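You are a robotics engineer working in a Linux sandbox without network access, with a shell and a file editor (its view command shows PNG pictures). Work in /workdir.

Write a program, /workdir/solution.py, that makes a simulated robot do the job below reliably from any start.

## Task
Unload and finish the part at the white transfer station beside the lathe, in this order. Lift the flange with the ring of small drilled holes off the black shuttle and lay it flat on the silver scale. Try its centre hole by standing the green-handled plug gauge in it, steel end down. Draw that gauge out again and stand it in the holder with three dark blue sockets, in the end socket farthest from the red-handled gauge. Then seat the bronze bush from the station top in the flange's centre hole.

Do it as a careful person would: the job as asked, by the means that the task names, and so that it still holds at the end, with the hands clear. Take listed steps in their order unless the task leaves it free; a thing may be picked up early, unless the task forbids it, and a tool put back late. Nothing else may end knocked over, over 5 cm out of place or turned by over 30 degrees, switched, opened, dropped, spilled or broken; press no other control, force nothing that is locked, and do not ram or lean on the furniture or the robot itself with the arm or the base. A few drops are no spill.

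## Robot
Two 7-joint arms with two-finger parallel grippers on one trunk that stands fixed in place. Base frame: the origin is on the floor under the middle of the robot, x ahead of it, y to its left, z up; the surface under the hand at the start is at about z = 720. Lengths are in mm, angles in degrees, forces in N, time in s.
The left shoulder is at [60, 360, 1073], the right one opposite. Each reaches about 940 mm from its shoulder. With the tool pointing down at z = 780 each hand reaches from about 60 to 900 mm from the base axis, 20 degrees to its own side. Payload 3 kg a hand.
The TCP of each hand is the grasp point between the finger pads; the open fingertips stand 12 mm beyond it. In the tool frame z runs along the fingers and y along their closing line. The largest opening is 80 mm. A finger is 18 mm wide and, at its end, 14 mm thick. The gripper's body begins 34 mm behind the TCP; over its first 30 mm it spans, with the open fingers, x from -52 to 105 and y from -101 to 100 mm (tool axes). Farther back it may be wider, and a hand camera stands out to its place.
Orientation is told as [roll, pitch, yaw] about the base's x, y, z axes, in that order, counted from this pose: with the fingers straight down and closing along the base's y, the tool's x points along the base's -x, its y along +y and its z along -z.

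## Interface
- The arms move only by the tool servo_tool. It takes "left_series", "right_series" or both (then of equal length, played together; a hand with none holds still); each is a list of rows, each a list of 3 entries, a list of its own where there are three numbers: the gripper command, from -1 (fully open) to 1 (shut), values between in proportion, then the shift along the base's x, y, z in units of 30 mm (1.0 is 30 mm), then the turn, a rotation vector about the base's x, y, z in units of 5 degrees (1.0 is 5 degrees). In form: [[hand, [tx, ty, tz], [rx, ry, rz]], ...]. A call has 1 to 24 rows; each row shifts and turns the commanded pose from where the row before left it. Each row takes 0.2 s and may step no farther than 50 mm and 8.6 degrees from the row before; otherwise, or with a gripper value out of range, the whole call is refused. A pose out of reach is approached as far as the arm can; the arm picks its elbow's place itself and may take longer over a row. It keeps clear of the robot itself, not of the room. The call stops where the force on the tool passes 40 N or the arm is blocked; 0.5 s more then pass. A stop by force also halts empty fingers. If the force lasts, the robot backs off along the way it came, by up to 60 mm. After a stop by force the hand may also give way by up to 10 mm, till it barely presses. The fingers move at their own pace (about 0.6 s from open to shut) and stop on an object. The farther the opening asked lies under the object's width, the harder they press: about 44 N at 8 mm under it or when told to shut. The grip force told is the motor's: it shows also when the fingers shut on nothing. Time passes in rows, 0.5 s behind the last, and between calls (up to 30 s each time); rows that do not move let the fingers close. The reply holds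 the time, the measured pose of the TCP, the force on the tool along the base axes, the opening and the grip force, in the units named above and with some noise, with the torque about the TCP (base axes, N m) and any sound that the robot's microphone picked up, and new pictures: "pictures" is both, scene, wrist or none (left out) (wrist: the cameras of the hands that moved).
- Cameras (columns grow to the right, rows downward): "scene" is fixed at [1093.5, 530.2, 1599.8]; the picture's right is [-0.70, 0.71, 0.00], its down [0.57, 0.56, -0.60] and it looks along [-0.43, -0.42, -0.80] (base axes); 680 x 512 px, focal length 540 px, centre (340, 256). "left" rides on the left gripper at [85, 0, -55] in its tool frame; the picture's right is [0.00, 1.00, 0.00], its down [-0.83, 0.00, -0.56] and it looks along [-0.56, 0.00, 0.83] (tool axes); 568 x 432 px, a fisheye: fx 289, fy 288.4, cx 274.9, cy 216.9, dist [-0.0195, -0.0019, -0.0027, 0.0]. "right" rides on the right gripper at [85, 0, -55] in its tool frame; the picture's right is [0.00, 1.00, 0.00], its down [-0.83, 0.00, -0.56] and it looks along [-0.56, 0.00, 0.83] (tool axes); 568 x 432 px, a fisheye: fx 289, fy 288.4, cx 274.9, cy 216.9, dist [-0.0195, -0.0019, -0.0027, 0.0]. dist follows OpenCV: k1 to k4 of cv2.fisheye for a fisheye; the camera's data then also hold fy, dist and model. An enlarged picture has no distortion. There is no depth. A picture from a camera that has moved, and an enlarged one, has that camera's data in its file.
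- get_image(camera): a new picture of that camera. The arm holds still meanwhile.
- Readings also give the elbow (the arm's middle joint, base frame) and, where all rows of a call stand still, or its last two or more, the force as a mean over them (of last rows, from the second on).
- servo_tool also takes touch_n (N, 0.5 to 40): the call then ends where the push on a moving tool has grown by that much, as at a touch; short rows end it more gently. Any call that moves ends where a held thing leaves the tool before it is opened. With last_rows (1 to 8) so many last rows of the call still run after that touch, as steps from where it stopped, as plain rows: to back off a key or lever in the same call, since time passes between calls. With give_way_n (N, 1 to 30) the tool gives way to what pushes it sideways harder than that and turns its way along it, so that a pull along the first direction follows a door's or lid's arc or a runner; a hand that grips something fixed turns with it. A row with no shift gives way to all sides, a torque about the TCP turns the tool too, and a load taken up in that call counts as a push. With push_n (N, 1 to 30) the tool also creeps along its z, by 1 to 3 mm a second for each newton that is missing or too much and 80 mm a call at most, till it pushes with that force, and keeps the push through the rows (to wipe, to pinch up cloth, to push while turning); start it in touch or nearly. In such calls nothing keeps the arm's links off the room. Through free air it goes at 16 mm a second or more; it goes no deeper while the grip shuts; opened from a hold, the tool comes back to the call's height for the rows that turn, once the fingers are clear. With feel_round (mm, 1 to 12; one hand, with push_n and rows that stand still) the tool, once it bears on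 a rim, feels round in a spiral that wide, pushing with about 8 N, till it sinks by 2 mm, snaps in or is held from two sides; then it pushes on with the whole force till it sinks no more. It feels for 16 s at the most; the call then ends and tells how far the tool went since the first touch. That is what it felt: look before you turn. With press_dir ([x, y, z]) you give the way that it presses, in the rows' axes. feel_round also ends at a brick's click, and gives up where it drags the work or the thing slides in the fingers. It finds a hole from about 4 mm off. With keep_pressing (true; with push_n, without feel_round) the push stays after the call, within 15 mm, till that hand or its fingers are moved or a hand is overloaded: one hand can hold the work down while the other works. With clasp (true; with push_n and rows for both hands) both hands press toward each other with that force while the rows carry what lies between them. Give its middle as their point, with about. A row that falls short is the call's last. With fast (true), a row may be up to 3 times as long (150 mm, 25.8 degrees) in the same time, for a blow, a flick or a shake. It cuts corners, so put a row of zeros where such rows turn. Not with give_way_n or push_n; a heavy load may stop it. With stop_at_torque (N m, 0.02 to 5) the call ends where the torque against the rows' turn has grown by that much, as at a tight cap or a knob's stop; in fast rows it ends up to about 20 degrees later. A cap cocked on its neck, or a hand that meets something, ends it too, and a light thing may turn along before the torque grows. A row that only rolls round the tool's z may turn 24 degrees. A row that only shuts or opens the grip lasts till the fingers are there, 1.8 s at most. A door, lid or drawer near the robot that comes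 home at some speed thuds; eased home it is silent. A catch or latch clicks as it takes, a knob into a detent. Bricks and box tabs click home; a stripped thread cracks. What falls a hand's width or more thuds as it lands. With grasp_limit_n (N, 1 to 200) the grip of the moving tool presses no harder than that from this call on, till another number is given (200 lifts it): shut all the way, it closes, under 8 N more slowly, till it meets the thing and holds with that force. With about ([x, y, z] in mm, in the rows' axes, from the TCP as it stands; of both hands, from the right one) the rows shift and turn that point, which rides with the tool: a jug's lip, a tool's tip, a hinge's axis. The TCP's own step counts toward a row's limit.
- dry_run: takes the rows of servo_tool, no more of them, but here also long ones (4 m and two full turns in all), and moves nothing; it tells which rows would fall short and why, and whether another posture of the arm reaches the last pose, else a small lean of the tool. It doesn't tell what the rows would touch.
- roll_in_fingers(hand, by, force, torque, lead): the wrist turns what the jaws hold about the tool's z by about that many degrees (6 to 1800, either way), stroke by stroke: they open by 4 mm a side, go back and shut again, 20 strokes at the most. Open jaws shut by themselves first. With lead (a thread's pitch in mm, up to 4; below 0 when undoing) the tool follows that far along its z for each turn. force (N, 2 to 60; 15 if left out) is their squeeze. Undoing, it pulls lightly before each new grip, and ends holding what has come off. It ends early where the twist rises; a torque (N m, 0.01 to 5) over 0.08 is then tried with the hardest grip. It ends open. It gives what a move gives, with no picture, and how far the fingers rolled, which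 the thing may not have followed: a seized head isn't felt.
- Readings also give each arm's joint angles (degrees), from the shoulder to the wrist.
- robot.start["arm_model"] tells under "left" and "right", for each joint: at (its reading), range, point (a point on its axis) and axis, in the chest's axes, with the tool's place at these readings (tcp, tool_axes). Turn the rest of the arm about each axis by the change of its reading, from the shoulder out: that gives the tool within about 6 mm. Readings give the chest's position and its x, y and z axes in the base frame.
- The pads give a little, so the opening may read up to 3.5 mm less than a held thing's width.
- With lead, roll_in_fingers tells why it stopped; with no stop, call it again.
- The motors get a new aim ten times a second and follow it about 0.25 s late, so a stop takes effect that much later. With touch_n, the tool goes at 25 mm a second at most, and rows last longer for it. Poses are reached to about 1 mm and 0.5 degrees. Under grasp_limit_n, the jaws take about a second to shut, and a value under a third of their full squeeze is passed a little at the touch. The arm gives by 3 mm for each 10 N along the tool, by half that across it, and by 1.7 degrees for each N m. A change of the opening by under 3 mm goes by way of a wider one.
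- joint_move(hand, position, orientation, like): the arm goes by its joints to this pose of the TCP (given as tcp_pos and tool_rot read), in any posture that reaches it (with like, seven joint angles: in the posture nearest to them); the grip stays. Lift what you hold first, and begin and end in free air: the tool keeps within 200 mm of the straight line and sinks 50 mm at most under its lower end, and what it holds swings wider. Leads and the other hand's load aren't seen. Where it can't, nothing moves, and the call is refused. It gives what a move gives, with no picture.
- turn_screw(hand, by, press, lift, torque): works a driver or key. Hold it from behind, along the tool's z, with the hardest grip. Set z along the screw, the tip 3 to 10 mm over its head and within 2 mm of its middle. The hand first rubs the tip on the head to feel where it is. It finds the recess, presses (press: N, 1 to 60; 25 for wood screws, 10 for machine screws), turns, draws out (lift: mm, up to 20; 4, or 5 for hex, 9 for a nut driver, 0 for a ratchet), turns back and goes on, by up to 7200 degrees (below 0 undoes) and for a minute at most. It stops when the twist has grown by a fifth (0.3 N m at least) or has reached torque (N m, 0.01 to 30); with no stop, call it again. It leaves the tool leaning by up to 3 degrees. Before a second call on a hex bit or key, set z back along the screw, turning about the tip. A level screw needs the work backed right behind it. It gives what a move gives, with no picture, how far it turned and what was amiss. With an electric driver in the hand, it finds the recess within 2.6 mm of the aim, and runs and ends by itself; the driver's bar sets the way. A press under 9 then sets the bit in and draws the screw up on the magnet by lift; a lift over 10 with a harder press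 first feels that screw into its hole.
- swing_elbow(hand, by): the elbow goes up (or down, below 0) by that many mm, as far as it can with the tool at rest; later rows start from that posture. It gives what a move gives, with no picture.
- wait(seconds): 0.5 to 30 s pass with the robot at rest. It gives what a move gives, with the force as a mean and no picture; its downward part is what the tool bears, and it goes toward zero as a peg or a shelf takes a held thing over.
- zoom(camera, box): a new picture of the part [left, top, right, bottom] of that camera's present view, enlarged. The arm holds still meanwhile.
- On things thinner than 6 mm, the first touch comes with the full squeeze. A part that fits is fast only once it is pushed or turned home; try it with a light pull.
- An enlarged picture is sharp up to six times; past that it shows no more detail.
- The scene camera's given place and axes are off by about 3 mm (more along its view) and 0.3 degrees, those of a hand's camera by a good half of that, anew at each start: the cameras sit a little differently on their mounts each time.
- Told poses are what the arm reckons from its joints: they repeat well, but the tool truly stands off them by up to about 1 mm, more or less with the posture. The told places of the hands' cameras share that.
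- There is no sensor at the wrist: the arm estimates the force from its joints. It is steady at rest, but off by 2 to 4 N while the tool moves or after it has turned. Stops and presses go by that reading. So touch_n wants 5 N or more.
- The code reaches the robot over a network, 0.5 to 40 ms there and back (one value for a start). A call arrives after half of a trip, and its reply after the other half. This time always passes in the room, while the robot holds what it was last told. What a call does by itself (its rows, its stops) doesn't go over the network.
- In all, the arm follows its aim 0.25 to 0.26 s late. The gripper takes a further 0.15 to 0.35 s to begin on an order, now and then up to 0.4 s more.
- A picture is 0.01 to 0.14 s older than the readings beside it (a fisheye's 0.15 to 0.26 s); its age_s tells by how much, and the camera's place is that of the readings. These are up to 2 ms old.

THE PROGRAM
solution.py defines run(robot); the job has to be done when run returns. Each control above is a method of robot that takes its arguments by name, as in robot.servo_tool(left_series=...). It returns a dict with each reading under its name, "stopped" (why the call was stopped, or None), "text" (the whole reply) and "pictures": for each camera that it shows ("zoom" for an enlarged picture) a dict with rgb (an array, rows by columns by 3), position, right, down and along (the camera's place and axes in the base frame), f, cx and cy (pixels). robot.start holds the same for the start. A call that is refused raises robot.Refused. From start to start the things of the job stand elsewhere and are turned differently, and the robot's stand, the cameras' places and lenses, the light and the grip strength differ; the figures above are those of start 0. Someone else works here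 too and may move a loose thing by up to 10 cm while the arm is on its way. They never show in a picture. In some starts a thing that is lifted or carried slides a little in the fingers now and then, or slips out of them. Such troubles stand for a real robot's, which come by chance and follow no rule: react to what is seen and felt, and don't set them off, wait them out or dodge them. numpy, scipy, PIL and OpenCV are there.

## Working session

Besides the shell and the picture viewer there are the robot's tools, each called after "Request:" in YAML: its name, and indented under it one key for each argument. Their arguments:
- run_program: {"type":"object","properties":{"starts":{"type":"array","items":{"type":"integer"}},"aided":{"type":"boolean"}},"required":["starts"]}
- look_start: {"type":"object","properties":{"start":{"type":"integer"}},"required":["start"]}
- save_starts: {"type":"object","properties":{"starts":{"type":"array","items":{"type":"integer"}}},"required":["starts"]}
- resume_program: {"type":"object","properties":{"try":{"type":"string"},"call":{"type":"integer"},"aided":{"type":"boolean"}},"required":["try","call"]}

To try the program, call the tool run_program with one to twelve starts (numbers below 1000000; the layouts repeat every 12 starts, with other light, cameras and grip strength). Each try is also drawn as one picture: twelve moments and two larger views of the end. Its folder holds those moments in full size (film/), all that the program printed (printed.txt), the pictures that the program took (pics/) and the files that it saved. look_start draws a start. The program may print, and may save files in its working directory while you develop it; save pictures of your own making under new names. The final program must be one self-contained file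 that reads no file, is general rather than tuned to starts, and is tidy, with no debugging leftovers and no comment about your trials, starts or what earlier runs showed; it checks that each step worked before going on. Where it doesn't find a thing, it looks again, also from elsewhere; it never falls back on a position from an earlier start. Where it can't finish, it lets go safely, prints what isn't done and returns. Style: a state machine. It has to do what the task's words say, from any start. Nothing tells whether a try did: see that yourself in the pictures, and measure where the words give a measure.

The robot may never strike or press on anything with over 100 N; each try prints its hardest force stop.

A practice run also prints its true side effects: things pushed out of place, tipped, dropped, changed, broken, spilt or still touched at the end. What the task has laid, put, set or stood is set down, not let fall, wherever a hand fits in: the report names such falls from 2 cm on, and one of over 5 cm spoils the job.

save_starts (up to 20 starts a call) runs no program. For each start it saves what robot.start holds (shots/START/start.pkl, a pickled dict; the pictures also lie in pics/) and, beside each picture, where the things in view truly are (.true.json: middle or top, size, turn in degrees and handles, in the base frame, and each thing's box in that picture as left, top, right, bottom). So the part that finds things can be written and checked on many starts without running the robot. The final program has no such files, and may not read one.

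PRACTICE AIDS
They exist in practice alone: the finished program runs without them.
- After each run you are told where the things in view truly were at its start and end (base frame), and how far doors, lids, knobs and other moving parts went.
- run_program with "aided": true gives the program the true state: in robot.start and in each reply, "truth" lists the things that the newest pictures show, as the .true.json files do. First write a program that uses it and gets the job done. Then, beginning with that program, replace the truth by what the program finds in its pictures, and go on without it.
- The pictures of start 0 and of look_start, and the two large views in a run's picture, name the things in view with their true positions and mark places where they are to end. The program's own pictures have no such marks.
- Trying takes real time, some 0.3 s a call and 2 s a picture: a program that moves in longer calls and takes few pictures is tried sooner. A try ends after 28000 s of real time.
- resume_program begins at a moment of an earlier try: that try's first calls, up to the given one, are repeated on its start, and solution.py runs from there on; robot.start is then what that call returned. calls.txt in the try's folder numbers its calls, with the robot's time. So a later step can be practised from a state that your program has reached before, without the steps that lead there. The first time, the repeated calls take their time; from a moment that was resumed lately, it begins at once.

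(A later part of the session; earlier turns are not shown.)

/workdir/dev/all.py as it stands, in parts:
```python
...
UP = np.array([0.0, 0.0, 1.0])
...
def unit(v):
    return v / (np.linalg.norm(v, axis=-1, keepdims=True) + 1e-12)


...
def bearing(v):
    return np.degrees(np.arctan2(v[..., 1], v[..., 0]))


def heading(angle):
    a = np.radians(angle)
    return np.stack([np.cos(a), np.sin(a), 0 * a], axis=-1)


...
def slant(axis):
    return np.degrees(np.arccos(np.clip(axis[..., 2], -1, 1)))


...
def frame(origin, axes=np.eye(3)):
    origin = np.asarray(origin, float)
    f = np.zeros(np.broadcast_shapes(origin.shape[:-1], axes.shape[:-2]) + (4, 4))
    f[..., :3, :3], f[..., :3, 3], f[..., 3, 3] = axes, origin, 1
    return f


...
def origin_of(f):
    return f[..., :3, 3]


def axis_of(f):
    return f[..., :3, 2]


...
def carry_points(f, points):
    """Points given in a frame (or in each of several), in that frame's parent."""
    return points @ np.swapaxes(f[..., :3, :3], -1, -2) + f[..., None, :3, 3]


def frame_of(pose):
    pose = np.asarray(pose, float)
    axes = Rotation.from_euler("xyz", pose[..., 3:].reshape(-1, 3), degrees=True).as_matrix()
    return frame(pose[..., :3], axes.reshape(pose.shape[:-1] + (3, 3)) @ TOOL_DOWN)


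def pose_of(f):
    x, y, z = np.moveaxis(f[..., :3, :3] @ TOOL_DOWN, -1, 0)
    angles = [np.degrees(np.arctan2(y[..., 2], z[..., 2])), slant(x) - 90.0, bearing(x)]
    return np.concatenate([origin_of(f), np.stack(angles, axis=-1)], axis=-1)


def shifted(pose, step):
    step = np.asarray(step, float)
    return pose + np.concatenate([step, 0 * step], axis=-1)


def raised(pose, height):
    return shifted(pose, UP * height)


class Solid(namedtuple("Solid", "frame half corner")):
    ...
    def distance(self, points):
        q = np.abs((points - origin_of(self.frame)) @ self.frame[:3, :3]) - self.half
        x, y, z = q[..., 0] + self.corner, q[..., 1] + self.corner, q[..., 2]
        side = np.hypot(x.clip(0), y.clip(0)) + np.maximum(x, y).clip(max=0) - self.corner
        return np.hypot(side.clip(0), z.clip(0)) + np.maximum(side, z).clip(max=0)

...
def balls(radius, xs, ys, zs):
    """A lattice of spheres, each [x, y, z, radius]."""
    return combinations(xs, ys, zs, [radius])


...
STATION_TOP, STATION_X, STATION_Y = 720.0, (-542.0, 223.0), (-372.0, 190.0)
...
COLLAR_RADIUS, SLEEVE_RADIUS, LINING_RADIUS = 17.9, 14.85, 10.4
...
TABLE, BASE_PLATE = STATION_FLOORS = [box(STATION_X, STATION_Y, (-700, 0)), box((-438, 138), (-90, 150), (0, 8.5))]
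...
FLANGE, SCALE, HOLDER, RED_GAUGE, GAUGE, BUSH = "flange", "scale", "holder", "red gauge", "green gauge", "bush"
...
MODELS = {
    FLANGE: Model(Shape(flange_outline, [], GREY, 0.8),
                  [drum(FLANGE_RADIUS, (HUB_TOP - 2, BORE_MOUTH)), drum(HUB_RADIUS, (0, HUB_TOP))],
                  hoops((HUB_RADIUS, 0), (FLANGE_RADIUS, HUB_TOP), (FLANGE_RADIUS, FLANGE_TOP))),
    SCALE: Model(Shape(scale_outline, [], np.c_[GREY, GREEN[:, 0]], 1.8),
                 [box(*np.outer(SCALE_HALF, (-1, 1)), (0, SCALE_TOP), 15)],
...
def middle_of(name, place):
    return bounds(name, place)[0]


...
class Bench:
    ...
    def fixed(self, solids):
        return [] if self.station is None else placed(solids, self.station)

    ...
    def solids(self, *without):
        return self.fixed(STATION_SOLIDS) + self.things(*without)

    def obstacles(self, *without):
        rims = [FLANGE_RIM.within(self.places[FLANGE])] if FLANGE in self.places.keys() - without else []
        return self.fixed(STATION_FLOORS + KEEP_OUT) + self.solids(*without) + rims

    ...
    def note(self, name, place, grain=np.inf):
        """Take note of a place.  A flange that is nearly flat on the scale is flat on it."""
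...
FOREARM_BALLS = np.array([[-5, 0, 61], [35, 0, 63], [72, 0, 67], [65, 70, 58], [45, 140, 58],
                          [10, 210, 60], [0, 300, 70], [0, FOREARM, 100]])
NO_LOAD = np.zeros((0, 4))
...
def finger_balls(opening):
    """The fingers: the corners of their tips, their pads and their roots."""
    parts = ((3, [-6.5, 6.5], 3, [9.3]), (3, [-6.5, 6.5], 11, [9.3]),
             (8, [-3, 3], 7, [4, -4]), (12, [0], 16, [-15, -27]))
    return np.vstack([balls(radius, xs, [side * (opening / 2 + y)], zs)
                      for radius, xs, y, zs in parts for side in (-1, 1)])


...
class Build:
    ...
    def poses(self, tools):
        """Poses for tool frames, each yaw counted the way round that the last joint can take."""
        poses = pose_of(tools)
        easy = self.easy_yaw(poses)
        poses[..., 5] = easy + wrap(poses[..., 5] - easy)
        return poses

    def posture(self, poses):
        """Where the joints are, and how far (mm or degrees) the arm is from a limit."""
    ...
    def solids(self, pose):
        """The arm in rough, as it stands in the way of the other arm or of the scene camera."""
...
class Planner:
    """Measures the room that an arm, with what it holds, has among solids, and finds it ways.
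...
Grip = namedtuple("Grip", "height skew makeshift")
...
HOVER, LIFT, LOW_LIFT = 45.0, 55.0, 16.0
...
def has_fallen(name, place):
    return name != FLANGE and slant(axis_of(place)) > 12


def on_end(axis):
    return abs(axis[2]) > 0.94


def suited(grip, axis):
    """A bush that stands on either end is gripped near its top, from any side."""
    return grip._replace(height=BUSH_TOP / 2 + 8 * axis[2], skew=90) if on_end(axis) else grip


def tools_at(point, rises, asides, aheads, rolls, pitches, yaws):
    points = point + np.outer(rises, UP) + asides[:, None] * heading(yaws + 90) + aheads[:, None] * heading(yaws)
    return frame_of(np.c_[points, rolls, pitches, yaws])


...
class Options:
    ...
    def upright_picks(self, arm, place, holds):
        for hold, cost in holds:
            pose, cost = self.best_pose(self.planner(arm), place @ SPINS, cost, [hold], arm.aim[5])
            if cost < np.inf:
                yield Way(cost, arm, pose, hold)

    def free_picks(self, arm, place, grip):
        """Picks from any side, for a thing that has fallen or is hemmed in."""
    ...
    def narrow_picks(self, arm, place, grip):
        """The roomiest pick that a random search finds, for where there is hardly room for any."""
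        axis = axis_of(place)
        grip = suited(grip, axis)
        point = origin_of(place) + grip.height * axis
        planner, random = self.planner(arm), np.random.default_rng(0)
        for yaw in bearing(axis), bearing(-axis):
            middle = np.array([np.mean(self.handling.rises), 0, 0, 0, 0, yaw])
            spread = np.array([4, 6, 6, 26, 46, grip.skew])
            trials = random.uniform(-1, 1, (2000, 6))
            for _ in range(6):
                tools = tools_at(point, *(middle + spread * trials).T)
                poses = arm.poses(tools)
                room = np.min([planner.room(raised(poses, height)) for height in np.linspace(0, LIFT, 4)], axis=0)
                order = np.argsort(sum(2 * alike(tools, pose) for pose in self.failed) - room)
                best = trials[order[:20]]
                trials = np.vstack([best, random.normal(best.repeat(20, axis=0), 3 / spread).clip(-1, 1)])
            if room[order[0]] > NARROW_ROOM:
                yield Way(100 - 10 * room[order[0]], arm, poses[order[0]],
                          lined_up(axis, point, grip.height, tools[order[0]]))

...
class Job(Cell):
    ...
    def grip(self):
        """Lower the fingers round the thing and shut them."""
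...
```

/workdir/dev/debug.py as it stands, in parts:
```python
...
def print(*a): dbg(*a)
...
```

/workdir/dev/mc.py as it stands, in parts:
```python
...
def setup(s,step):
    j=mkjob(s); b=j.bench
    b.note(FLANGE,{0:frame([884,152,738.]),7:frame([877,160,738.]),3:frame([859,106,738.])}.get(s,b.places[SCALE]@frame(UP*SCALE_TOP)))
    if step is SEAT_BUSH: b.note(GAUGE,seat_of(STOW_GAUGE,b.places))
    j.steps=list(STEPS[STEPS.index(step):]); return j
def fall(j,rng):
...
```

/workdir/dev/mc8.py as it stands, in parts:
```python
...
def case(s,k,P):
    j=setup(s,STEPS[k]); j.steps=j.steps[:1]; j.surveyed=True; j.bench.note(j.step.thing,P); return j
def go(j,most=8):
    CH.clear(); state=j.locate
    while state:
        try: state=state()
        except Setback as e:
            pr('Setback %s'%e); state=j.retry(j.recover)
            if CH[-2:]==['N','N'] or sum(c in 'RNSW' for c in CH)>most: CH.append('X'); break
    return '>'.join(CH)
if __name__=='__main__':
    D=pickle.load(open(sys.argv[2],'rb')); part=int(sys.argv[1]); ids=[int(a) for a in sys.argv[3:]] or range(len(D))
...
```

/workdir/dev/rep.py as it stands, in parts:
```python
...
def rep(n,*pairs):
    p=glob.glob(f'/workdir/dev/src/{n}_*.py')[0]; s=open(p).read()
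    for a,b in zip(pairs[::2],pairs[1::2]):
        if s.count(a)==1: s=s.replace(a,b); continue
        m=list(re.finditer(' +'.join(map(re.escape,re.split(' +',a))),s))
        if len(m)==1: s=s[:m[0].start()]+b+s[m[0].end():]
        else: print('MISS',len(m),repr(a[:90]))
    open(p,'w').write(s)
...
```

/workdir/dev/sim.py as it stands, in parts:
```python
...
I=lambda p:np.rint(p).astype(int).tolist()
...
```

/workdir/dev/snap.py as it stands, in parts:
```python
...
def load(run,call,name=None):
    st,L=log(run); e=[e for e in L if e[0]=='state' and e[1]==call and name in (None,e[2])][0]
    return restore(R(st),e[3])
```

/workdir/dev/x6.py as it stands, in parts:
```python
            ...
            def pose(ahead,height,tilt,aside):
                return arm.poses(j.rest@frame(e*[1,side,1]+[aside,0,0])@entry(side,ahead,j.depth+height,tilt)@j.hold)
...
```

```bash
cd /workdir/dev; cat mc.py | cut -c1-240 | head -40; cat > t101.py <<'EOF'
from mc8 import *
def best(j,arm,pmax,mode,opening=52,N=4000,h=None):
    o=j.options; place=j.bench.places[BUSH]; axis=axis_of(place); grip=suited(Grip(14,90,True),axis); point=origin_of(place)+grip.height*axis
    planner=Planner(arm,j.bench.obstacles(BUSH),opening,NO_LOAD,True); random=np.random.default_rng(0); out=(-99,None)
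    for yaw in bearing(axis),bearing(-axis):
        middle=np.array([3.7,0,0,0,0,yaw]); spread=np.array([4,6,6,26,pmax,90]); trials=random.uniform(-1,1,(N,6))
        for _ in range(8):
            tools=tools_at(point,*(middle+spread*trials).T); poses=arm.poses(tools)
            ways={'up':[raised(poses,h) for h in (0,18,37,55)],'low':[raised(poses,h) for h in (0,16,32)],'axis':[poses,raised(poses,10)]+[shifted(poses,-h*axis_of(tools)) for h in (20,40)]}[mode]
            room=np.min([planner.room(p) for p in ways],axis=0); order=np.argsort(-room); b=trials[order[:20]]
            trials=np.vstack([b,random.normal(b.repeat(20,axis=0),3/spread).clip(-1,1)])
        if room[order[0]]>out[0]: out=room[order[0]],poses[order[0]]
    return out
if __name__=='__main__':
    j=setup(3,STEPS[3]); j.bench.note(BUSH,frame([684,-102,720]))
    print(origin_of(np.linalg.inv(j.bench.station)@j.bench.places[BUSH]), bearing(UP), bearing(-UP))
    for a in j.arms:
        for k in ((46,'up'),(69,'up'),(69,'low'),(69,'axis')):
            r=best(j,a,*k); print(a.name,k,I(r[0]),I(r[1]),flush=True)
EOF
time python3 t101.py
```

```text
"""Monte Carlo of fallen things: rest poses"""
from sim import *
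import sim
sim.VERB=False
def setup(s,step):
    j=mkjob(s); b=j.bench
    b.note(FLANGE,{0:frame([884,152,738.]),7:frame([877,160,738.]),3:frame([859,106,738.])}.get(s,b.places[SCALE]@frame(UP*SCALE_TOP)))
    if step is SEAT_BUSH: b.note(GAUGE,seat_of(STOW_GAUGE,b.places))
    j.steps=list(STEPS[STEPS.index(step):]); return j
def fall(j,rng):
    b=j.bench; th=j.step.thing; hull=MODELS[th].hull
    solids=b.fixed(STATION_FLOORS)+b.solids(th)+placed([drum(90,(24,32))],b.places[FLANGE])
    gap=lambda P:np.min([s.distance(carry_points(P,hull)).min(axis=-1) for s in solids],axis=0)
    a=origin_of(b.places[th]) if j.step is not STOW_GAUGE else origin_of(b.places[FLANGE]); c=origin_of(seat_of(j.step,b.places))
    com=30 if th==GAUGE else 15; t0=94 if th==GAUGE else 83
    while 1:
        p=a+rng.uniform()*(c-a)+rng.normal(0,20 if th==GAUGE else 35,3); yaw=rng.uniform(0,360)
        zs=np.arange(734.,800,1.5); best=None
        for tilt in ([94,88,82,76,70,62,54,100,108] if th==GAUGE else [83]):
            P=frame(np.outer(zs,UP))@tipped(np.r_[p[:2],0],com,yaw,tilt); g=gap(P)>-1.2
            if not g[-1]: continue
            k=len(zs)-np.argmin(g[::-1]) if not g.all() else 0
            if best is None or k<best[0]: best=k,P[k],tilt
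        if best is None or best[0]>8: continue
        P=best[1]
        if best[2]==t0:
            d=heading(yaw+rng.choice([-90,90])); 
            for _ in range(int(rng.exponential(15 if th==GAUGE else 40)/2)):
                Q=frame(2*d)@P
                if gap(Q)<-1.3: break
                P=Q
        x,y,_=(carry_points(P,UP[None]*com)[0]-origin_of(b.station))@b.station[:3,:3]
        if STATION_X[0]<x<STATION_X[1] and STATION_Y[0]<y<STATION_Y[1]: return P
if __name__=='__main__':
    rng=np.random.default_rng(0); D=[]
    for s in range(12):
        for k,n in ((1,6),(2,4),(3,8)):
            j=setup(s,STEPS[k])
            D+=[(s,k,fall(j,rng)) for _ in range(n)]
    pickle.dump(D,open('falls.pkl','wb'))
[-378. -256.    0.] 0.0 -180.0
left (46, 'up') -5 [676, -104, 743, -24, -32, -31]
left (69, 'up') -5 [676, -103, 742, -14, -33, -37]
left (69, 'low') -3 [676, -101, 748, 13, -29, -53]
left (69, 'axis') -3 [676, -101, 747, 11, -28, -52]
right (46, 'up') -1 [684, -110, 750, -16, -36, 134]
right (69, 'up') 1 [690, -108, 749, -22, 60, -88]
right (69, 'low') 0 [690, -108, 750, -21, 61, -86]
right (69, 'axis') 2 [681, -108, 750, -18, 60, -81]
real	0m22.341s
user	0m21.634s
sys	0m0.632s
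```

```bash
cd /workdir/dev; cat > t102.py <<'EOF'
from mc8 import *
def why(j,arm,pose,opening=52):
    p=Planner(arm,j.bench.obstacles(BUSH),opening,NO_LOAD,True)
    wrist,elbow,hinge,slack=arm.posture(pose[None]); back=unit(elbow-wrist)
    links=[wrist+a*hinge+b*back for a,b,_ in FOREARM_BALLS]
    c=np.concatenate([carry_points(frame_of(pose[None]),p.balls[:,:3]),np.stack(links,axis=1)],axis=1)[0]; c[:,2]+=p.leeway
    G=np.array([s.distance(c)-p.radii for s in p.solids]); k,b=np.unravel_index(G.argmin(),G.shape)
    return 'slack %.0f gap %.0f solid %s ball %s'%(slack[0],G.min(),I(origin_of(np.linalg.inv(j.bench.station)@p.solids[k].frame)),I(p.balls[b]) if b<len(p.balls) else ('fore',b-len(p.balls)))
if __name__=='__main__':
    j=setup(3,STEPS[3]); j.bench.note(BUSH,frame([684,-102,720]))
    for a in j.arms:
      for yaw in (135,-45):
        for pitch in (-35,30,40,50,60):
            t=tools_at(np.array([684,-102,742.]),*np.array([[4,0,5*np.sign(pitch),0,pitch,yaw]],float).T); pose=a.poses(t)[0]
            print(a.name,I(pose),why(j,a,pose),'|',why(j,a,raised(pose,10)))
EOF
time python3 t102.py
```

```text
left [688, -106, 746, 0, -35, -225] slack -114 gap -12 solid [-317, -264, 99] ball [0, -62, -54, 22] | slack -113 gap -12 solid [-317, -264, 99] ball [0, -62, -54, 22]
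left [680, -98, 746, 0, 30, -225] slack -77 gap -8 solid [-317, -264, 99] ball [0, -42, -15, 12] | slack -68 gap -8 solid [-317, -264, 99] ball [0, -42, -15, 12]
left [680, -98, 746, 0, 40, -225] slack -275 gap -6 solid [-317, -264, 99] ball [0, -42, -15, 12] | slack -273 gap -6 solid [-317, -264, 99] ball [0, -42, -15, 12]
left [680, -98, 746, 0, 50, -225] slack -302 gap -4 solid [-317, -264, 99] ball [0, -42, -15, 12] | slack -303 gap -4 solid [-317, -264, 99] ball [0, -42, -15, 12]
left [680, -98, 746, 0, 60, -225] slack -284 gap -3 solid [-317, -264, 99] ball [0, -42, -15, 12] | slack -284 gap -3 solid [-317, -264, 99] ball [0, -42, -15, 12]
left [680, -98, 746, 0, -35, -45] slack -37 gap -7 solid [-317, -264, 99] ball [0, 42, -15, 12] | slack -35 gap -7 solid [-317, -264, 99] ball [0, 42, -15, 12]
left [688, -106, 746, 0, 30, -45] slack -95 gap -16 solid [-317, -264, 99] ball [0, 62, -54, 22] | slack -94 gap -16 solid [-317, -264, 99] ball [0, 62, -54, 22]
left [688, -106, 746, 0, 40, -45] slack -134 gap -12 solid [-317, -264, 99] ball [0, 42, -27, 12] | slack -132 gap -12 solid [-317, -264, 99] ball [0, 42, -27, 12]
left [688, -106, 746, 0, 50, -45] slack -171 gap -12 solid [-317, -264, 99] ball [0, 42, -15, 12] | slack -170 gap -12 solid [-317, -264, 99] ball [0, 42, -15, 12]
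left [688, -106, 746, 0, 60, -45] slack -207 gap -25 solid [-415, -251, 178] ball ('fore', np.int64(4)) | slack -205 gap -17 solid [-415, -251, 178] ball ('fore', np.int64(4))
right [688, -106, 746, 0, -35, 135] slack 55 gap -12 solid [-317, -264, 99] ball [0, -62, -54, 22] | slack 57 gap -12 solid [-317, -264, 99] ball [0, -62, -54, 22]
right [680, -98, 746, 0, 30, 135] slack 26 gap -8 solid [-317, -264, 99] ball [0, -42, -15, 12] | slack 26 gap -8 solid [-317, -264, 99] ball [0, -42, -15, 12]
right [680, -98, 746, 0, 40, 135] slack 33 gap -6 solid [-317, -264, 99] ball [0, -42, -15, 12] | slack 33 gap -6 solid [-317, -264, 99] ball [0, -42, -15, 12]
right [680, -98, 746, 0, 50, 135] slack 41 gap -18 solid [-511, -100, 65] ball ('fore', np.int64(2)) | slack 41 gap -9 solid [-511, -100, 65] ball ('fore', np.int64(2))
right [680, -98, 746, 0, 60, 135] slack 48 gap -32 solid [-511, -100, 65] ball ('fore', np.int64(2)) | slack 48 gap -24 solid [-511, -100, 65] ball ('fore', np.int64(2))
right [680, -98, 746, 0, -35, -45] slack -20 gap -7 solid [-317, -264, 99] ball [0, 42, -15, 12] | slack -19 gap -7 solid [-317, -264, 99] ball [0, 42, -15, 12]
right [688, -106, 746, 0, 30, -45] slack 54 gap -16 solid [-317, -264, 99] ball [0, 62, -54, 22] | slack 55 gap -16 solid [-317, -264, 99] ball [0, 62, -54, 22]
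right [688, -106, 746, 0, 40, -45] slack 45 gap -12 solid [-317, -264, 99] ball [0, 42, -27, 12] | slack 46 gap -12 solid [-317, -264, 99] ball [0, 42, -27, 12]
right [688, -106, 746, 0, 50, -45] slack 23 gap -12 solid [-317, -264, 99] ball [0, 42, -15, 12] | slack 25 gap -12 solid [-317, -264, 99] ball [0, 42, -15, 12]
right [688, -106, 746, 0, 60, -45] slack 3 gap -12 solid [-317, -264, 99] ball [0, 42, -15, 12] | slack 5 gap -12 solid [-317, -264, 99] ball [0, 42, -15, 12]
real	0m0.787s
user	0m0.885s
sys	0m0.092s
```

```bash
cd /workdir/dev; cat > t103.py <<'EOF'
"""map of pickable upright bush spots: t103.py layout..."""
from mc8 import *
def kind(j,P):
    j.bench.note(BUSH,P); o=j.options
    if min(s.distance(carry_points(P,MODELS[BUSH].hull)).min() for s in j.bench.solids(BUSH))<2: return ' #'
    for a in j.arms:
        if next(o.upright_picks(a,P,o.handling.holds+o.handling.makeshifts),None): return ' .'
    for a in j.arms:
        if next(o.free_picks(a,P,o.handling.grips[1]),None): return ' f'
    r=[(100-w.cost)/10 for a in j.arms for w in o.narrow_picks(a,P,o.handling.grips[1])]
    return '%2d'%max(r) if r else ' X'
if __name__=='__main__':
  for s in map(int,sys.argv[1:]):
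    j=setup(s,STEPS[3]); print('layout',s,'bush',I(origin_of(np.linalg.inv(j.bench.station)@j.bench.places[BUSH])),'red',I(origin_of(np.linalg.inv(j.bench.station)@j.bench.places[RED_GAUGE])))
    for y in range(-205,-306,-15):
        print(y,''.join(kind(j,j.bench.station@frame([x,y,0])) for x in range(-520,-259,20)),flush=True)
EOF
export OMP_NUM_THREADS=1 OPENBLAS_NUM_THREADS=1; (time python3 t103.py 3 5 > m_a.txt) 2>&1 | grep real & python3 t103.py 11 0 > m_b.txt; wait; cat m_a.txt m_b.txt
```

```text
real	3m43.595s
layout 3 bush [-396, -343, 0] red [-511, -216, 8]
-205  # # # # f f . . . . . . . .
-220  # # # # 7 f f f f f f f f .
-235  # # # # X 4 4 6 3 # # # f .
-250  # # # X X X X X X # # # # f
-265  # # # 6 7 8 8 2 X # # # # f
-280  . . . . . f f f 3 # # # # 8
-295  . . . . . . . . f # # # 2 4
layout 5 bush [-487, -349, 0] red [-480, -192, 8]
-205  # # # # # X 713 f f f f . .
-220  # # # # # X 4 7 91111 f f .
-235  # # # # # X X X X # # # f .
-250  f11 3 X X X X X X # # # # f
-265  f f 7 5 6 5 4 3 X # # # # f
-280  . . . . . f f f 4 # # # # f
-295  . . . . . . . . f # # # f .
layout 11 bush [-403, -316, 0] red [-480, -157, 8]
-205  f13 1 5 f f f f . . . . . .
-220  f f 3 X 5 9 f f f f f f f .
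-235  f f 1 X X 3 4 6 3 # # # f .
-250  f f 2 X X X X X X # # # # f
-265  f f 7 6 7 7 5 1 X # # # # f
-280  . . . f f f f12 X # # # # f
-295  . . . . . f f f f # # # f .
layout 0 bush [-442, -355, 0] red [-512, -217, 8]
-205  # # # 2 f . . . . . . . . .
-220  # # # X 7 f f f f f f f f .
-235  # # # X X 4 5 6 5 # # # f .
-250  # # # X X X X X X # # # # f
-265  # # # 6 7 7 8 2 X # # # # f
-280  . . . . . f f f 2 # # # # 4
-295  . . . . . . . . f # # # X 2
```

```bash
cd /workdir/dev; cat > t104.py <<'EOF'
from mc8 import *
def narrow(o,arm,place,pmax,height,lifts,N=3000,it=7):
    axis=axis_of(place); point=origin_of(place)+height*axis
    planner,random=o.planner(arm),np.random.default_rng(0); out=(-99,None)
    for yaw in 0,90,180,270:
        middle=np.array([0,0,3,0,0,yaw+bearing(o.bench.station[:3,0])]); spread=np.array([6,6,6,26,pmax,45]); trials=random.uniform(-1,1,(N,6))
        for _ in range(it):
            v=middle+spread*trials
            tools=frame_of(np.c_[np.tile(point,(len(v),1)),v[:,3:]])@frame(-v[:,:3]); poses=arm.poses(tools)
            ways=[raised(poses,h) for h in lifts] if lifts else [poses,raised(poses,10)]+[shifted(poses,-h*axis_of(tools)) for h in (20,40)]
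            room=np.min([planner.room(p) for p in ways],axis=0); order=np.argsort(-room); b=trials[order[:20]]
            trials=np.vstack([b,random.normal(b.repeat(15,axis=0),np.array([2,2,2,3,3,3])/spread).clip(-1,1)])
        if room[order[0]]>out[0]: out=room[order[0]],poses[order[0]]
    return out
if __name__=='__main__':
  for s in map(int,sys.argv[1:]):
    j=setup(s,STEPS[3]); print('layout',s)
    for y in (-240,-250,-260):
        row=''
        for x in (-460,-440,-410,-380,-360):
            P=j.bench.station@frame([x,y,0]); j.bench.note(BUSH,P); o=j.options
            row+=' |'+' '.join('%3d'%max(narrow(o,a,P,*k,N=1000)[0] for a in j.arms) for k in ((46,26,(0,22,45)),(66,26,(0,22,45)),(66,26,None)))
        print(y,row,flush=True)
EOF
export OMP_NUM_THREADS=1 OPENBLAS_NUM_THREADS=1; (time python3 t104.py 3 5 > m_a.txt) 2>&1 | grep real & python3 t104.py 11 6 > m_b.txt; wait; cat m_a.txt m_b.txt
```

```text
real	3m55.401s
layout 3
-240  |  0   2  -2 |  0   1   2 |  4   4   4 |  7   7  13 |  3   3   5
-250  | -1   0   1 |  0   0   3 | -3  -2   0 |  3   2   4 | -3  -3  -2
-260  |  4   4   5 |  5   5  10 |  4   5   5 |  2   4   5 | -5  -5  -6
layout 5
-240  | -6  -4   0 | -3  -3  -2 |  0   2   3 |  1   3   4 | -4   4   4
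-250  | -1   0   2 |  0   0   1 | -3  -2   0 | -1   0   0 | -5  -1   0
-260  |  3   3   5 |  5   5   6 |  4   5   5 |  4   4   5 | -5  -5  -6
layout 11
-240  | -4  -3   1 |  1   1   0 |  3   3   3 |  7   7  12 |  3   3   3
-250  |  0   0   2 |  0   0   4 | -3  -2   0 |  2   2   4 | -3  -1  -1
-260  |  4   4   5 |  5   5   9 |  4   5   4 |  2   4   4 | -6  -6  -5
layout 6
-240  | -3   1   1 |  1   1   1 |  3   3   3 |  7   8  13 |  3   4   4
-250  | -1   0   1 |  0   0   3 | -3  -2   0 |  3   2   4 | -3  -2  -3
-260  |  4   4   5 |  5   5  10 |  4   5   5 |  2   4   5 | -5  -5  -6
```

```bash
cd /workdir/dev; cat > t105.py <<'EOF'
from t102 import *
from t104 import narrow
j=setup(3,STEPS[3]); P=j.bench.station@frame([-410,-250,0]); j.bench.note(BUSH,P); a=j.arms[1]
r=narrow(j.options,a,P,66,26,(0,22,45)); print(r)
for h in (0,22,45): print(why(j,a,raised(r[1],h)))
for yaw in (-45,-55,-35,135,150,165):
  for pitch in (35,45,55):
    t=frame_of([*origin_of(P)+26*UP,0,pitch,yaw])@frame([-6,0,-9]); pose=a.poses(t)
    print(I(pose),why(j,a,pose),'|',why(j,a,raised(pose,45)))
EOF
time python3 t105.py
```

```text
(np.float64(-2.6574897260809034), array([ 665., -123.,  752.,   16.,   66.,  -28.]))
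slack 14 gap -3 solid [-472, -244, 110] ball [6, -37, 9, 3]
slack 19 gap -3 solid [-472, -244, 110] ball [6, -37, 9, 3]
slack 24 gap -3 solid [-472, -244, 110] ball [6, -37, 9, 3]
[664, -127, 750, 0, 35, -45] slack 56 gap -15 solid [-317, -264, 99] ball [9, 93, -42, 10] | slack 59 gap -15 solid [-415, -251, 178] ball [65, 0, -80, 13]
[665, -128, 748, 0, 45, -45] slack 59 gap -8 solid [-317, -264, 99] ball [9, 93, -42, 10] | slack 67 gap -17 solid [-415, -251, 178] ball [90, 4, -59, 24]
[665, -128, 746, 0, 55, -45] slack 36 gap -2 solid [-317, -264, 99] ball [9, 93, -42, 10] | slack 45 gap -21 solid [-415, -251, 178] ball [90, -4, -59, 24]
[663, -128, 750, 0, 35, -55] slack 50 gap -5 solid [-472, -244, 110] ball [3, -33, 4, 8] | slack 53 gap -15 solid [-415, -251, 178] ball [65, 0, -80, 13]
[663, -129, 748, 0, 45, -55] slack 60 gap -5 solid [-472, -244, 110] ball [3, -33, 4, 8] | slack 62 gap -18 solid [-415, -251, 178] ball [90, 4, -59, 24]
[664, -129, 746, 0, 55, -55] slack 61 gap -5 solid [-472, -244, 110] ball [3, -33, 4, 8] | slack 71 gap -22 solid [-415, -251, 178] ball [90, -4, -59, 24]
[666, -126, 750, 0, 35, -35] slack 63 gap -28 solid [-317, -264, 99] ball [0, 82, -54, 22] | slack 65 gap -28 solid [-317, -264, 99] ball [0, 82, -54, 22]
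[666, -126, 748, 0, 45, -35] slack 38 gap -25 solid [-317, -264, 99] ball [9, 93, -42, 10] | slack 45 gap -25 solid [-317, -264, 99] ball [9, 93, -42, 10]
[666, -126, 746, 0, 55, -35] slack 12 gap -19 solid [-317, -264, 99] ball [9, 93, -42, 10] | slack 20 gap -22 solid [-415, -251, 178] ball [90, 4, -59, 24]
[650, -113, 750, 0, 35, 135] slack 27 gap -10 solid [-511, -216, 65] ball [0, 82, -54, 22] | slack 29 gap -14 solid [-415, -251, 178] ball [65, 0, -80, 13]
[650, -113, 748, 0, 45, 135] slack 35 gap -11 solid [-511, -216, 65] ball [9, 93, -42, 10] | slack 36 gap -18 solid [-415, -251, 178] ball [90, 4, -59, 24]
[650, -113, 746, 0, 55, 135] slack 43 gap -19 solid [-511, -100, 65] ball ('fore', np.int64(2)) | slack 45 gap -20 solid [-415, -251, 178] ball [90, -4, -59, 24]
[649, -115, 750, 0, 35, 150] slack 18 gap -23 solid [-511, -216, 65] ball [0, 82, -80, 22] | slack 19 gap -14 solid [-415, -251, 178] ball [65, 0, -80, 13]
[648, -115, 748, 0, 45, 150] slack 14 gap -20 solid [-511, -216, 65] ball [0, 82, -80, 22] | slack 18 gap -19 solid [-415, -251, 178] ball [90, -4, -59, 24]
[648, -115, 746, 0, 55, 150] slack 17 gap -23 solid [-511, -216, 65] ball [0, 82, -54, 22] | slack 19 gap -23 solid [-511, -216, 65] ball [0, 82, -54, 22]
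[648, -118, 750, 0, 35, 165] slack -13 gap -24 solid [-472, -244, 110] ball [0, 62, -54, 22] | slack -6 gap -24 solid [-472, -244, 110] ball [0, 62, -54, 22]
[647, -117, 748, 0, 45, 165] slack -15 gap -20 solid [-472, -244, 110] ball [0, 82, -54, 22] | slack -12 gap -21 solid [-415, -251, 178] ball [90, -4, -59, 24]
[647, -117, 746, 0, 55, 165] slack -11 gap -27 solid [-511, -100, 65] ball [0, 0, -207, 50] | slack -10 gap -23 solid [-415, -251, 178] ball [90, 4, -59, 24]
real	0m3.957s
user	0m3.725s
sys	0m0.218s
```

```bash
cd /workdir/dev; cat > t106.py <<'EOF'
from mc8 import *
def nudge(o,arm,place,phi,d,lifts,N=1500,it=5):
    middle_=middle_of(BUSH,place); way=heading(np.array(phi))
    planner=Planner(arm,o.bench.obstacles(BUSH),0.0,down=True); random=np.random.default_rng(0)
    fb=finger_balls(0.0)
    spread=np.array([6,30,60,180]); middle=np.array([0,0,5,0]); trials=random.uniform(-1,1,(N,4))
    for _ in range(it):
        v=middle+spread*trials
        tools=frame_of(np.c_[np.zeros((len(v),3)),v[:,1:]])@frame([0,0,-6])
        tips=carry_points(tools,fb[fb[:,2]>0,:3]); front=(tips@way+fb[fb[:,2]>0,3]).max(axis=1)
        tools=frame(middle_+np.outer(v[:,0]+2,UP)-np.outer(front+COLLAR_RADIUS+2,way))@tools
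        poses=arm.poses(tools)
        ways=[raised(poses,h) for h in lifts]+[shifted(poses,k*way) for k in (d/2+2,d+4)]
        room=np.min([planner.room(p) for p in ways],axis=0); order=np.argsort(-room); b=trials[order[:20]]
        trials=np.vstack([b,random.normal(b.repeat(10,axis=0),np.array([2,4,4,4])/spread).clip(-1,1)])
    return room[order[0]],poses[order[0]]
if __name__=='__main__':
  for s in map(int,sys.argv[1:]):
    j=setup(s,STEPS[3]); print('layout',s); b0=bearing(j.bench.station[:3,0])
    for y in (-235,-250,-262):
        row=''
        for x in (-460,-440,-410,-380,-358):
            P=j.bench.station@frame([x,y,0]); j.bench.note(BUSH,P); o=j.options; res=[]
            for ty,phis in ((-278,(-60,-90,-120)),(-220,(60,90,120))):
                r=[(-99,0)]
                for phi in phis:
                    d=(ty-y)/np.sin(np.radians(phi)); Q=frame(d*heading(np.array(b0+phi)))@P
                    if min(sl.distance(carry_points(Q,MODELS[BUSH].hull)).min() for sl in j.bench.solids(BUSH))<2: continue
                    r+=[(nudge(o,a,P,b0+phi,d,(0,22,45),N=800,it=4)[0],phi) for a in j.arms]
                res.append('%3d@%-4d'%max(r))
            row+=' |'+''.join(res)
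        print(y,row,flush=True)
EOF
export OMP_NUM_THREADS=1 OPENBLAS_NUM_THREADS=1; (time python3 t106.py 3 5 > m_a.txt) 2>&1 | grep real & python3 t106.py 11 6 > m_b.txt; wait; cat m_a.txt m_b.txt
```

```text
real	1m1.540s
layout 3
-235  | -6@-90  -6@60   | -4@-90  -2@90   |  4@-60   0@90   |  5@-90   0@90   |  2@-120 -1@90  
-250  | -7@-90  -6@60   | -6@-90  -2@90   |  0@-90   4@90   |  3@-90   4@90   |  0@-90   0@90  
-262  | -9@-120 -4@60   | -6@-90   0@90   |  0@-90   5@90   |  2@-60   4@90   |  0@-90   0@120 
layout 5
-235  |-13@-90 -99@0    |-10@-90 -99@0    | -3@-90   0@90   |  3@-90   0@90   |  0@-120 -2@60  
-250  |-10@-120-99@0    | -9@-60  -2@60   | -5@-90   4@90   |  3@-90   3@90   |  0@-90   0@90  
-262  |-10@-60 -99@0    | -8@-120 -1@60   | -4@-120  5@90   |  0@-90   3@90   |  0@-90   0@90  
layout 11
-235  |-10@-120 -2@90   | -6@-120 -2@90   | -2@-120  0@90   |  3@-90  -1@90   |  4@-120 -2@90  
-250  | -9@-120 -3@90   | -8@-90  -1@90   |  0@-90   3@60   |  3@-120  3@90   |  2@-120  0@90  
-262  | -7@-90  -3@90   | -6@-120  0@90   |  0@-90   4@90   |  2@-90   3@90   |  0@-90   0@120 
layout 6
-235  |-10@-90  -3@90   | -6@-90  -2@90   | -3@-90   0@90   |  0@-90  -1@120  | -2@-120 -1@90  
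-250  |-10@-90  -3@90   | -9@-60  -2@90   |  0@-90   4@90   |  2@-90   4@90   | -3@-90   0@90  
-262  | -7@-90  -3@90   | -8@-90   0@90   |  0@-120  5@90   |  2@-90   4@90   | -2@-90   0@90  
```

```bash
cd /workdir/dev; cat rep.py; cat > p1.py <<'EOF'
from rep import *
rep(70,'''            spread = np.array([4, 6, 6, 26, 46, grip.skew])
            trials = random.uniform(-1, 1, (2000, 6))
            for _ in range(6):
                tools = tools_at(point, *(middle + spread * trials).T)
                poses = arm.poses(tools)
                room = np.min([planner.room(raised(poses, height)) for height in np.linspace(0, LIFT, 4)], axis=0)
''','''            spread = np.array([6, 6, 4, 26, steepest, grip.skew])
            trials = random.uniform(-1, 1, (3000, 6))
            for _ in range(8):
                offsets, angles = np.hsplit(middle + spread * trials, 2)
                tools = frame_of(np.c_[point + 0 * offsets, angles]) @ frame(-offsets)
                poses = arm.poses(tools)
                room = np.min([planner.room(raised(poses, height)) for height in np.linspace(0, LIFT, 4)], axis=0)
''','''        for yaw in bearing(axis), bearing(-axis):
            middle = np.array([np.mean(self.handling.rises), 0, 0, 0, 0, yaw])
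''','''        for yaw, steepest in itertools.product((bearing(axis), bearing(-axis)), (45, 65)):
            middle = np.array([0, 0, np.mean(self.handling.rises), 0, 0, yaw])
''')
EOF
python3 p1.py; cat > t107.py <<'EOF'
from mc8 import *
j=setup(3,STEPS[3]); P=frame([684,-102,720]); j.bench.note(BUSH,P); o=j.options
for a in j.arms:
    t=time.time()
    for w in o.narrow_picks(a,P,o.handling.grips[1]): print(a.name,(100-w.cost)/10,w.pick,pose_of(w.hold))
    print(time.time()-t)
j=case(3,3,P); print(go(j))
EOF
python3 t107.py; tail -3 ../runs/065_start183/calls.txt | cut -c1-200
```

```text
import glob,re
def rep(n,*pairs):
    p=glob.glob(f'/workdir/dev/src/{n}_*.py')[0]; s=open(p).read()
    for a,b in zip(pairs[::2],pairs[1::2]):
        if s.count(a)==1: s=s.replace(a,b); continue
        m=list(re.finditer(' +'.join(map(re.escape,re.split(' +',a))),s))
        if len(m)==1: s=s[:m[0].start()]+b+s[m[0].end():]
        else: print('MISS',len(m),repr(a[:90]))
    open(p,'w').write(s)
def between(n,a,b,new):
    """replace from marker a up to (not including) marker b"""
    p=glob.glob(f'/workdir/dev/src/{n}_*.py')[0]; s=open(p).read(); i=s.index(a); k=s.index(b,i+1) if b else len(s)
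    open(p,'w').write(s[:i]+new+s[k:])
3.32120418548584
3.093864917755127
N>N>X
325 827.1 s servo_tool
326 828.9 s servo_tool
327 830.4 s servo_tool
```

```bash
cd /workdir/dev; cat > t108.py <<'EOF'
from t102 import *
from t104 import narrow
lib.NARROW_ROOM=-20
j=setup(3,STEPS[3]); P=frame([684,-102,720]); j.bench.note(BUSH,P); o=j.options; a=j.arms[1]
for w in o.narrow_picks(a,P,o.handling.grips[1]):
    print(a.name,'%.1f'%((100-w.cost)/10),I(w.pick))
    for h in (0,28,55): print('    ',why(j,a,raised(w.pick,h)))
for k in ((66,26,(0,22,45)),(66,22,(0,22,45)),(66,26,(0,16)),(66,16,(0,16)),(66,26,None)):
    r=narrow(o,a,P,*k); print(k,'%.1f'%r[0],I(r[1]))
    for h in k[2] or (0,10): print('    ',why(j,a,raised(r[1],h)))
EOF
python3 t108.py
```

```text
right -3.4 [674, -99, 747, -26, -33, -26]
     slack 28 gap -3 solid [-472, -244, 110] ball [-9, -93, -42, 10]
     slack 31 gap -3 solid [-472, -244, 110] ball [-9, -93, -42, 10]
     slack 33 gap -3 solid [-472, -244, 110] ball [-9, -93, -42, 10]
right -0.4 [687, -106, 750, -24, 62, -90]
     slack 45 gap -0 solid [-472, -244, 110] ball [9, -93, -42, 10]
     slack 53 gap -0 solid [-472, -244, 110] ball [9, -93, -42, 10]
     slack 59 gap -0 solid [-472, -244, 110] ball [9, -93, -42, 10]
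right -0.8 [684, -112, 747, 26, -32, 102]
     slack 30 gap -1 solid [-317, -264, 99] ball [0, -42, -15, 12]
     slack 35 gap -1 solid [-317, -264, 99] ball [0, -42, -15, 12]
     slack 38 gap -1 solid [-317, -264, 99] ball [0, -42, -15, 12]
right -0.9 [684, -113, 745, 1, -34, 121]
     slack 50 gap -1 solid [-317, -264, 99] ball [0, -42, -15, 12]
     slack 51 gap -1 solid [-317, -264, 99] ball [0, -42, -15, 12]
     slack 53 gap -1 solid [-317, -264, 99] ball [0, -42, -15, 12]
(66, 26, (0, 22, 45)) 3.1 [683, -109, 756, -26, 64, -90]
     slack 42 gap 3 solid [-317, -264, 99] ball [0, 42, -15, 12]
     slack 48 gap 3 solid [-317, -264, 99] ball [0, 42, -15, 12]
     slack 53 gap 3 solid [-317, -264, 99] ball [0, 42, -15, 12]
(66, 22, (0, 22, 45)) 0.7 [683, -109, 752, -26, 62, -90]
     slack 43 gap 1 solid [-160, -91, -350] ball [-36, 8, -48, 18]
     slack 49 gap 2 solid [-415, -251, 178] ball [90, -4, -59, 24]
     slack 54 gap 1 solid [-415, -251, 178] ball [90, -4, -59, 24]
(66, 26, (0, 16)) 4.1 [684, -114, 748, 19, 38, -46]
     slack 45 gap 4 solid [-317, -264, 99] ball [0, 42, -15, 12]
     slack 45 gap 4 solid [-317, -264, 99] ball [0, 42, -15, 12]
(66, 16, (0, 16)) 3.1 [681, -110, 741, 19, 42, -44]
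     slack 50 gap 3 solid [-317, -264, 99] ball [0, 42, -15, 12]
     slack 50 gap 3 solid [-472, -244, 110] ball [0, -42, -15, 12]
(66, 26, None) 3.3 [683, -110, 755, -26, 62, -90]
     slack 43 gap 3 solid [-472, -244, 110] ball [9, -93, -42, 10]
     slack 46 gap 3 solid [-472, -244, 110] ball [9, -93, -42, 10]
```

```bash
cd /workdir/dev; ls ../runs/065_start183/pics | grep -v json | sed -n '60,100p' | tr '\n' ' '; sed -n 1,60p src/20_vision.py
```

```text
192_right.png 195_scene.png 197_right.png 199_right.png 202_scene.png 204_right.png 206_right.png 209_scene.png 211_right.png 213_right.png 216_scene.png 218_right.png 220_right.png 222_scene.png 224_right.png 226_right.png 229_scene.png 231_right.png 233_right.png 236_scene.png 238_right.png 240_right.png 242_scene.png 244_right.png 246_right.png 248_scene.png 250_right.png 252_right.png 254_scene.png 256_right.png 258_right.png 260_scene.png 262_right.png 264_right.png 266_scene.png 268_right.png 270_right.png 272_scene.png 274_right.png 276_right.png 278_scene.png # ---------------------------------------------------------------- pictures

def colour_cast(picture):
    """The tint of a camera and its light, taking most of the workshop to be grey."""
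    colours = picture["rgb"].reshape(-1, 3).astype(float)
    colours = colours[(colours.min(axis=1) > 15) & (colours.max(axis=1) < 245)]
    return np.median(colours / colours.mean(axis=1, keepdims=True), axis=0)


class View:
    """A picture with its camera, and the solids that stand in its way."""

    def __init__(self, picture, eye, cast=1.0, blockers=()):
        self.rgb = (picture["rgb"] / cast).astype(np.float32)
        self.eye = np.asarray(eye, float)
        self.axes = np.array([picture["right"], picture["down"], picture["along"]], float)
        self.focal = np.array([picture["f"], picture.get("fy", picture["f"])])
        self.centre = np.array([picture["cx"], picture["cy"]]) - 0.5
        fisheye = picture.get("model") == "fisheye"
        self.lens = np.r_[np.asarray(picture["dist"])[::-1], 1.0] if fisheye else None
        self.size = np.array(self.rgb.shape[1::-1])
        self.blockers = list(blockers)
        self.smooth = cv2.GaussianBlur(self.rgb, (0, 0), 0.8)
        self.hsv = cv2.cvtColor(self.smooth / 255, cv2.COLOR_RGB2HSV)

    def toward(self, point, radius, solids):
        """This view with just those blockers and solids that may hide something near a point."""
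        line = np.linspace(self.eye, point, 60)
        view = copy.copy(self)
        view.blockers = [solid for solid in [*self.blockers, *solids]
                         if np.any(solid.distance(line) < np.linspace(12, radius + 12, 60))]
        return view

    def pixels(self, points):
        local = (points - self.eye) @ self.axes.T
        across, depth = local[..., :2], local[..., 2:]
        if self.lens is None:
            return self.centre + self.focal * across / np.maximum(depth, 1.0)
        off = np.linalg.norm(across, axis=-1, keepdims=True) + 1e-9
        angle = np.minimum(np.arctan2(off, depth), 1.6)
        return self.centre + self.focal * across / off * angle * np.polyval(self.lens, angle ** 2)

    def rays(self, pixels):
        across = (pixels - self.centre) / self.focal
        off = np.linalg.norm(across, axis=-1, keepdims=True) + 1e-9
        angle = np.arctan(off)
        if self.lens is not None:
            for _ in range(8):
                angle = off / np.polyval(self.lens, angle ** 2)
        return np.concatenate([across / off * np.sin(angle), np.cos(angle)], axis=-1) @ self.axes

    def at_height(self, pixels, z):
        rays = self.rays(pixels)
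        return self.eye + rays * (z - self.eye[2]) / np.minimum(rays[..., 2:], -1e-3)

    def grain(self, point):
        """Millimetres to a pixel at that point."""
        return np.linalg.norm(point - self.eye, axis=-1) / self.focal[0]

    def frames(self, points):
```

```bash
cd /workdir/dev; cat > t109.py <<'EOF'
"""collect bush places that only narrow picks could take"""
from mc8 import *
part=int(sys.argv[1]); rng=np.random.default_rng(part); D=[]; n=[0,0]
def easy(j,P):
    j.bench.note(BUSH,P); o=j.options
    if not has_fallen(BUSH,P):
        for a in j.arms:
            if next(o.upright_picks(a,P,o.handling.holds+o.handling.makeshifts),None): return True
    return any(next(o.free_picks(a,P,g),None) for g in o.handling.grips for a in j.arms)
for s in range(part,12,2):
    j=setup(s,STEPS[3]); b=j.bench; P0=b.places[BUSH]; k=0
    while k<50:
        P=frame(rng.uniform(50,100)*heading(np.array(rng.uniform(0,360))))@P0
        x,y,_=origin_of(np.linalg.inv(b.station)@P)
        if not(STATION_X[0]+20<x and STATION_Y[0]+20<y<STATION_Y[1]-20): continue
        if min(q.distance(carry_points(P,MODELS[BUSH].hull)).min() for q in b.solids(BUSH)+b.fixed([BASE_PLATE]))<2: continue
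        k+=1; n[0]+=1
        if not easy(j,P): D.append((s,3,P))
    for k in range(30):
        b.note(BUSH,P0); P=fall(j,rng); n[1]+=1
        if not easy(j,P): D.append((s,3,P))
    print(s,n,len(D),flush=True)
pickle.dump(D,open('hard%d.pkl'%part,'wb'))
EOF
export OMP_NUM_THREADS=1 OPENBLAS_NUM_THREADS=1; (time python3 t109.py 0 > m_a.txt) 2>&1 | grep real & python3 t109.py 1 > m_b.txt; wait; cat m_a.txt m_b.txt
```

```text
real	3m42.273s
0 [50, 30] 18
2 [100, 60] 37
4 [150, 90] 41
6 [200, 120] 57
8 [250, 150] 68
10 [300, 180] 72
1 [50, 30] 18
3 [100, 60] 41
5 [150, 90] 51
7 [200, 120] 58
9 [250, 150] 73
11 [300, 180] 98
```

```bash
cd /workdir/dev; cat > t110.py <<'EOF'
"""room of narrow pick variants on the hard places"""
from mc8 import *
def variant(o,arm,place,mode):
    axis=axis_of(place); grip=suited(Grip(14,90,True),axis)
    planner,random=o.planner(arm),np.random.default_rng(0); out=-99
    for yaw in bearing(axis),bearing(-axis):
        if mode=='old':
            point=origin_of(place)+grip.height*axis
            middle=np.array([3.7,0,0,0,0,yaw]); spread=np.array([4,6,6,26,46,90]); N,it=2000,6
        else:
            point=origin_of(place)+(14+12*axis[2] if on_end(axis) else 14)*axis
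            middle=np.array([0,0,1,0,12,yaw]); spread=np.array([6,6,8,26,54,90]); N,it=3000,9
        trials=random.uniform(-1,1,(N,6))
        for _ in range(it):
            v=middle+spread*trials
            tools=tools_at(point,*v.T) if mode=='old' else frame_of(np.c_[point+0*v[:,:3],v[:,3:]])@frame(-v[:,:3])
            poses=arm.poses(tools)
            if mode=='axis': ways=[poses,raised(poses,8)]+[shifted(poses,-h*axis_of(tools)) for h in (22,45)]
            else: ways=[raised(poses,h) for h in np.linspace(0,LIFT if mode=='old' else HOVER,4)]
            room=np.min([planner.room(p) for p in ways],axis=0); order=np.argsort(-room); b=trials[order[:20]]
            trials=np.vstack([b,random.normal(b.repeat(20,axis=0),3/spread).clip(-1,1)])
        out=max(out,room[order[0]])
    return out
if __name__=='__main__':
  part=int(sys.argv[1])
  for i,(s,k,P) in enumerate(pickle.load(open('hard%d.pkl'%part,'rb'))):
    j=case(s,k,P); o=j.options
    r=[max(variant(o,a,P,'old') for a in j.arms)]
    r+=[max(variant(o,a,P,m) for a in j.arms) if r[0]<5 else 9 for m in ('new','axis')]
    print(part,i,s,*I(middle_of(BUSH,np.linalg.inv(j.bench.station)@P))[:2],I(slant(axis_of(P))),*np.round(r,1),flush=True)
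EOF
export OMP_NUM_THREADS=1 OPENBLAS_NUM_THREADS=1; (time python3 t110.py 0 > m_a.txt) 2>&1 | grep real & python3 t110.py 1 > m_b.txt; wait
cat > t111.py <<'EOF'
import numpy as np
D=np.vstack([np.loadtxt(f) for f in ('m_a.txt','m_b.txt')])
for nm,sel,n in (('moved',D[:,5]<10,600),('fallen',D[:,5]>10,360)):
    E=D[sel]; print(nm,len(E),'of',n)
    for t in (1,3): print('  room<',t,'old',(E[:,6]<t).sum(),'new',(E[:,7]<t).sum(),'old|new',(E[:,6:8].max(1)<t).sum(),'axis',(E[:,8]<t).sum(),'new|axis',(E[:,7:].max(1)<t).sum(),'all',(E[:,6:].max(1)<t).sum())
EOF
python3 t111.py
```

```text
real	9m15.779s
Still running in the background as job /tmp/bash_jobs.1000/076feb2d20e8 (pid 18307).
```

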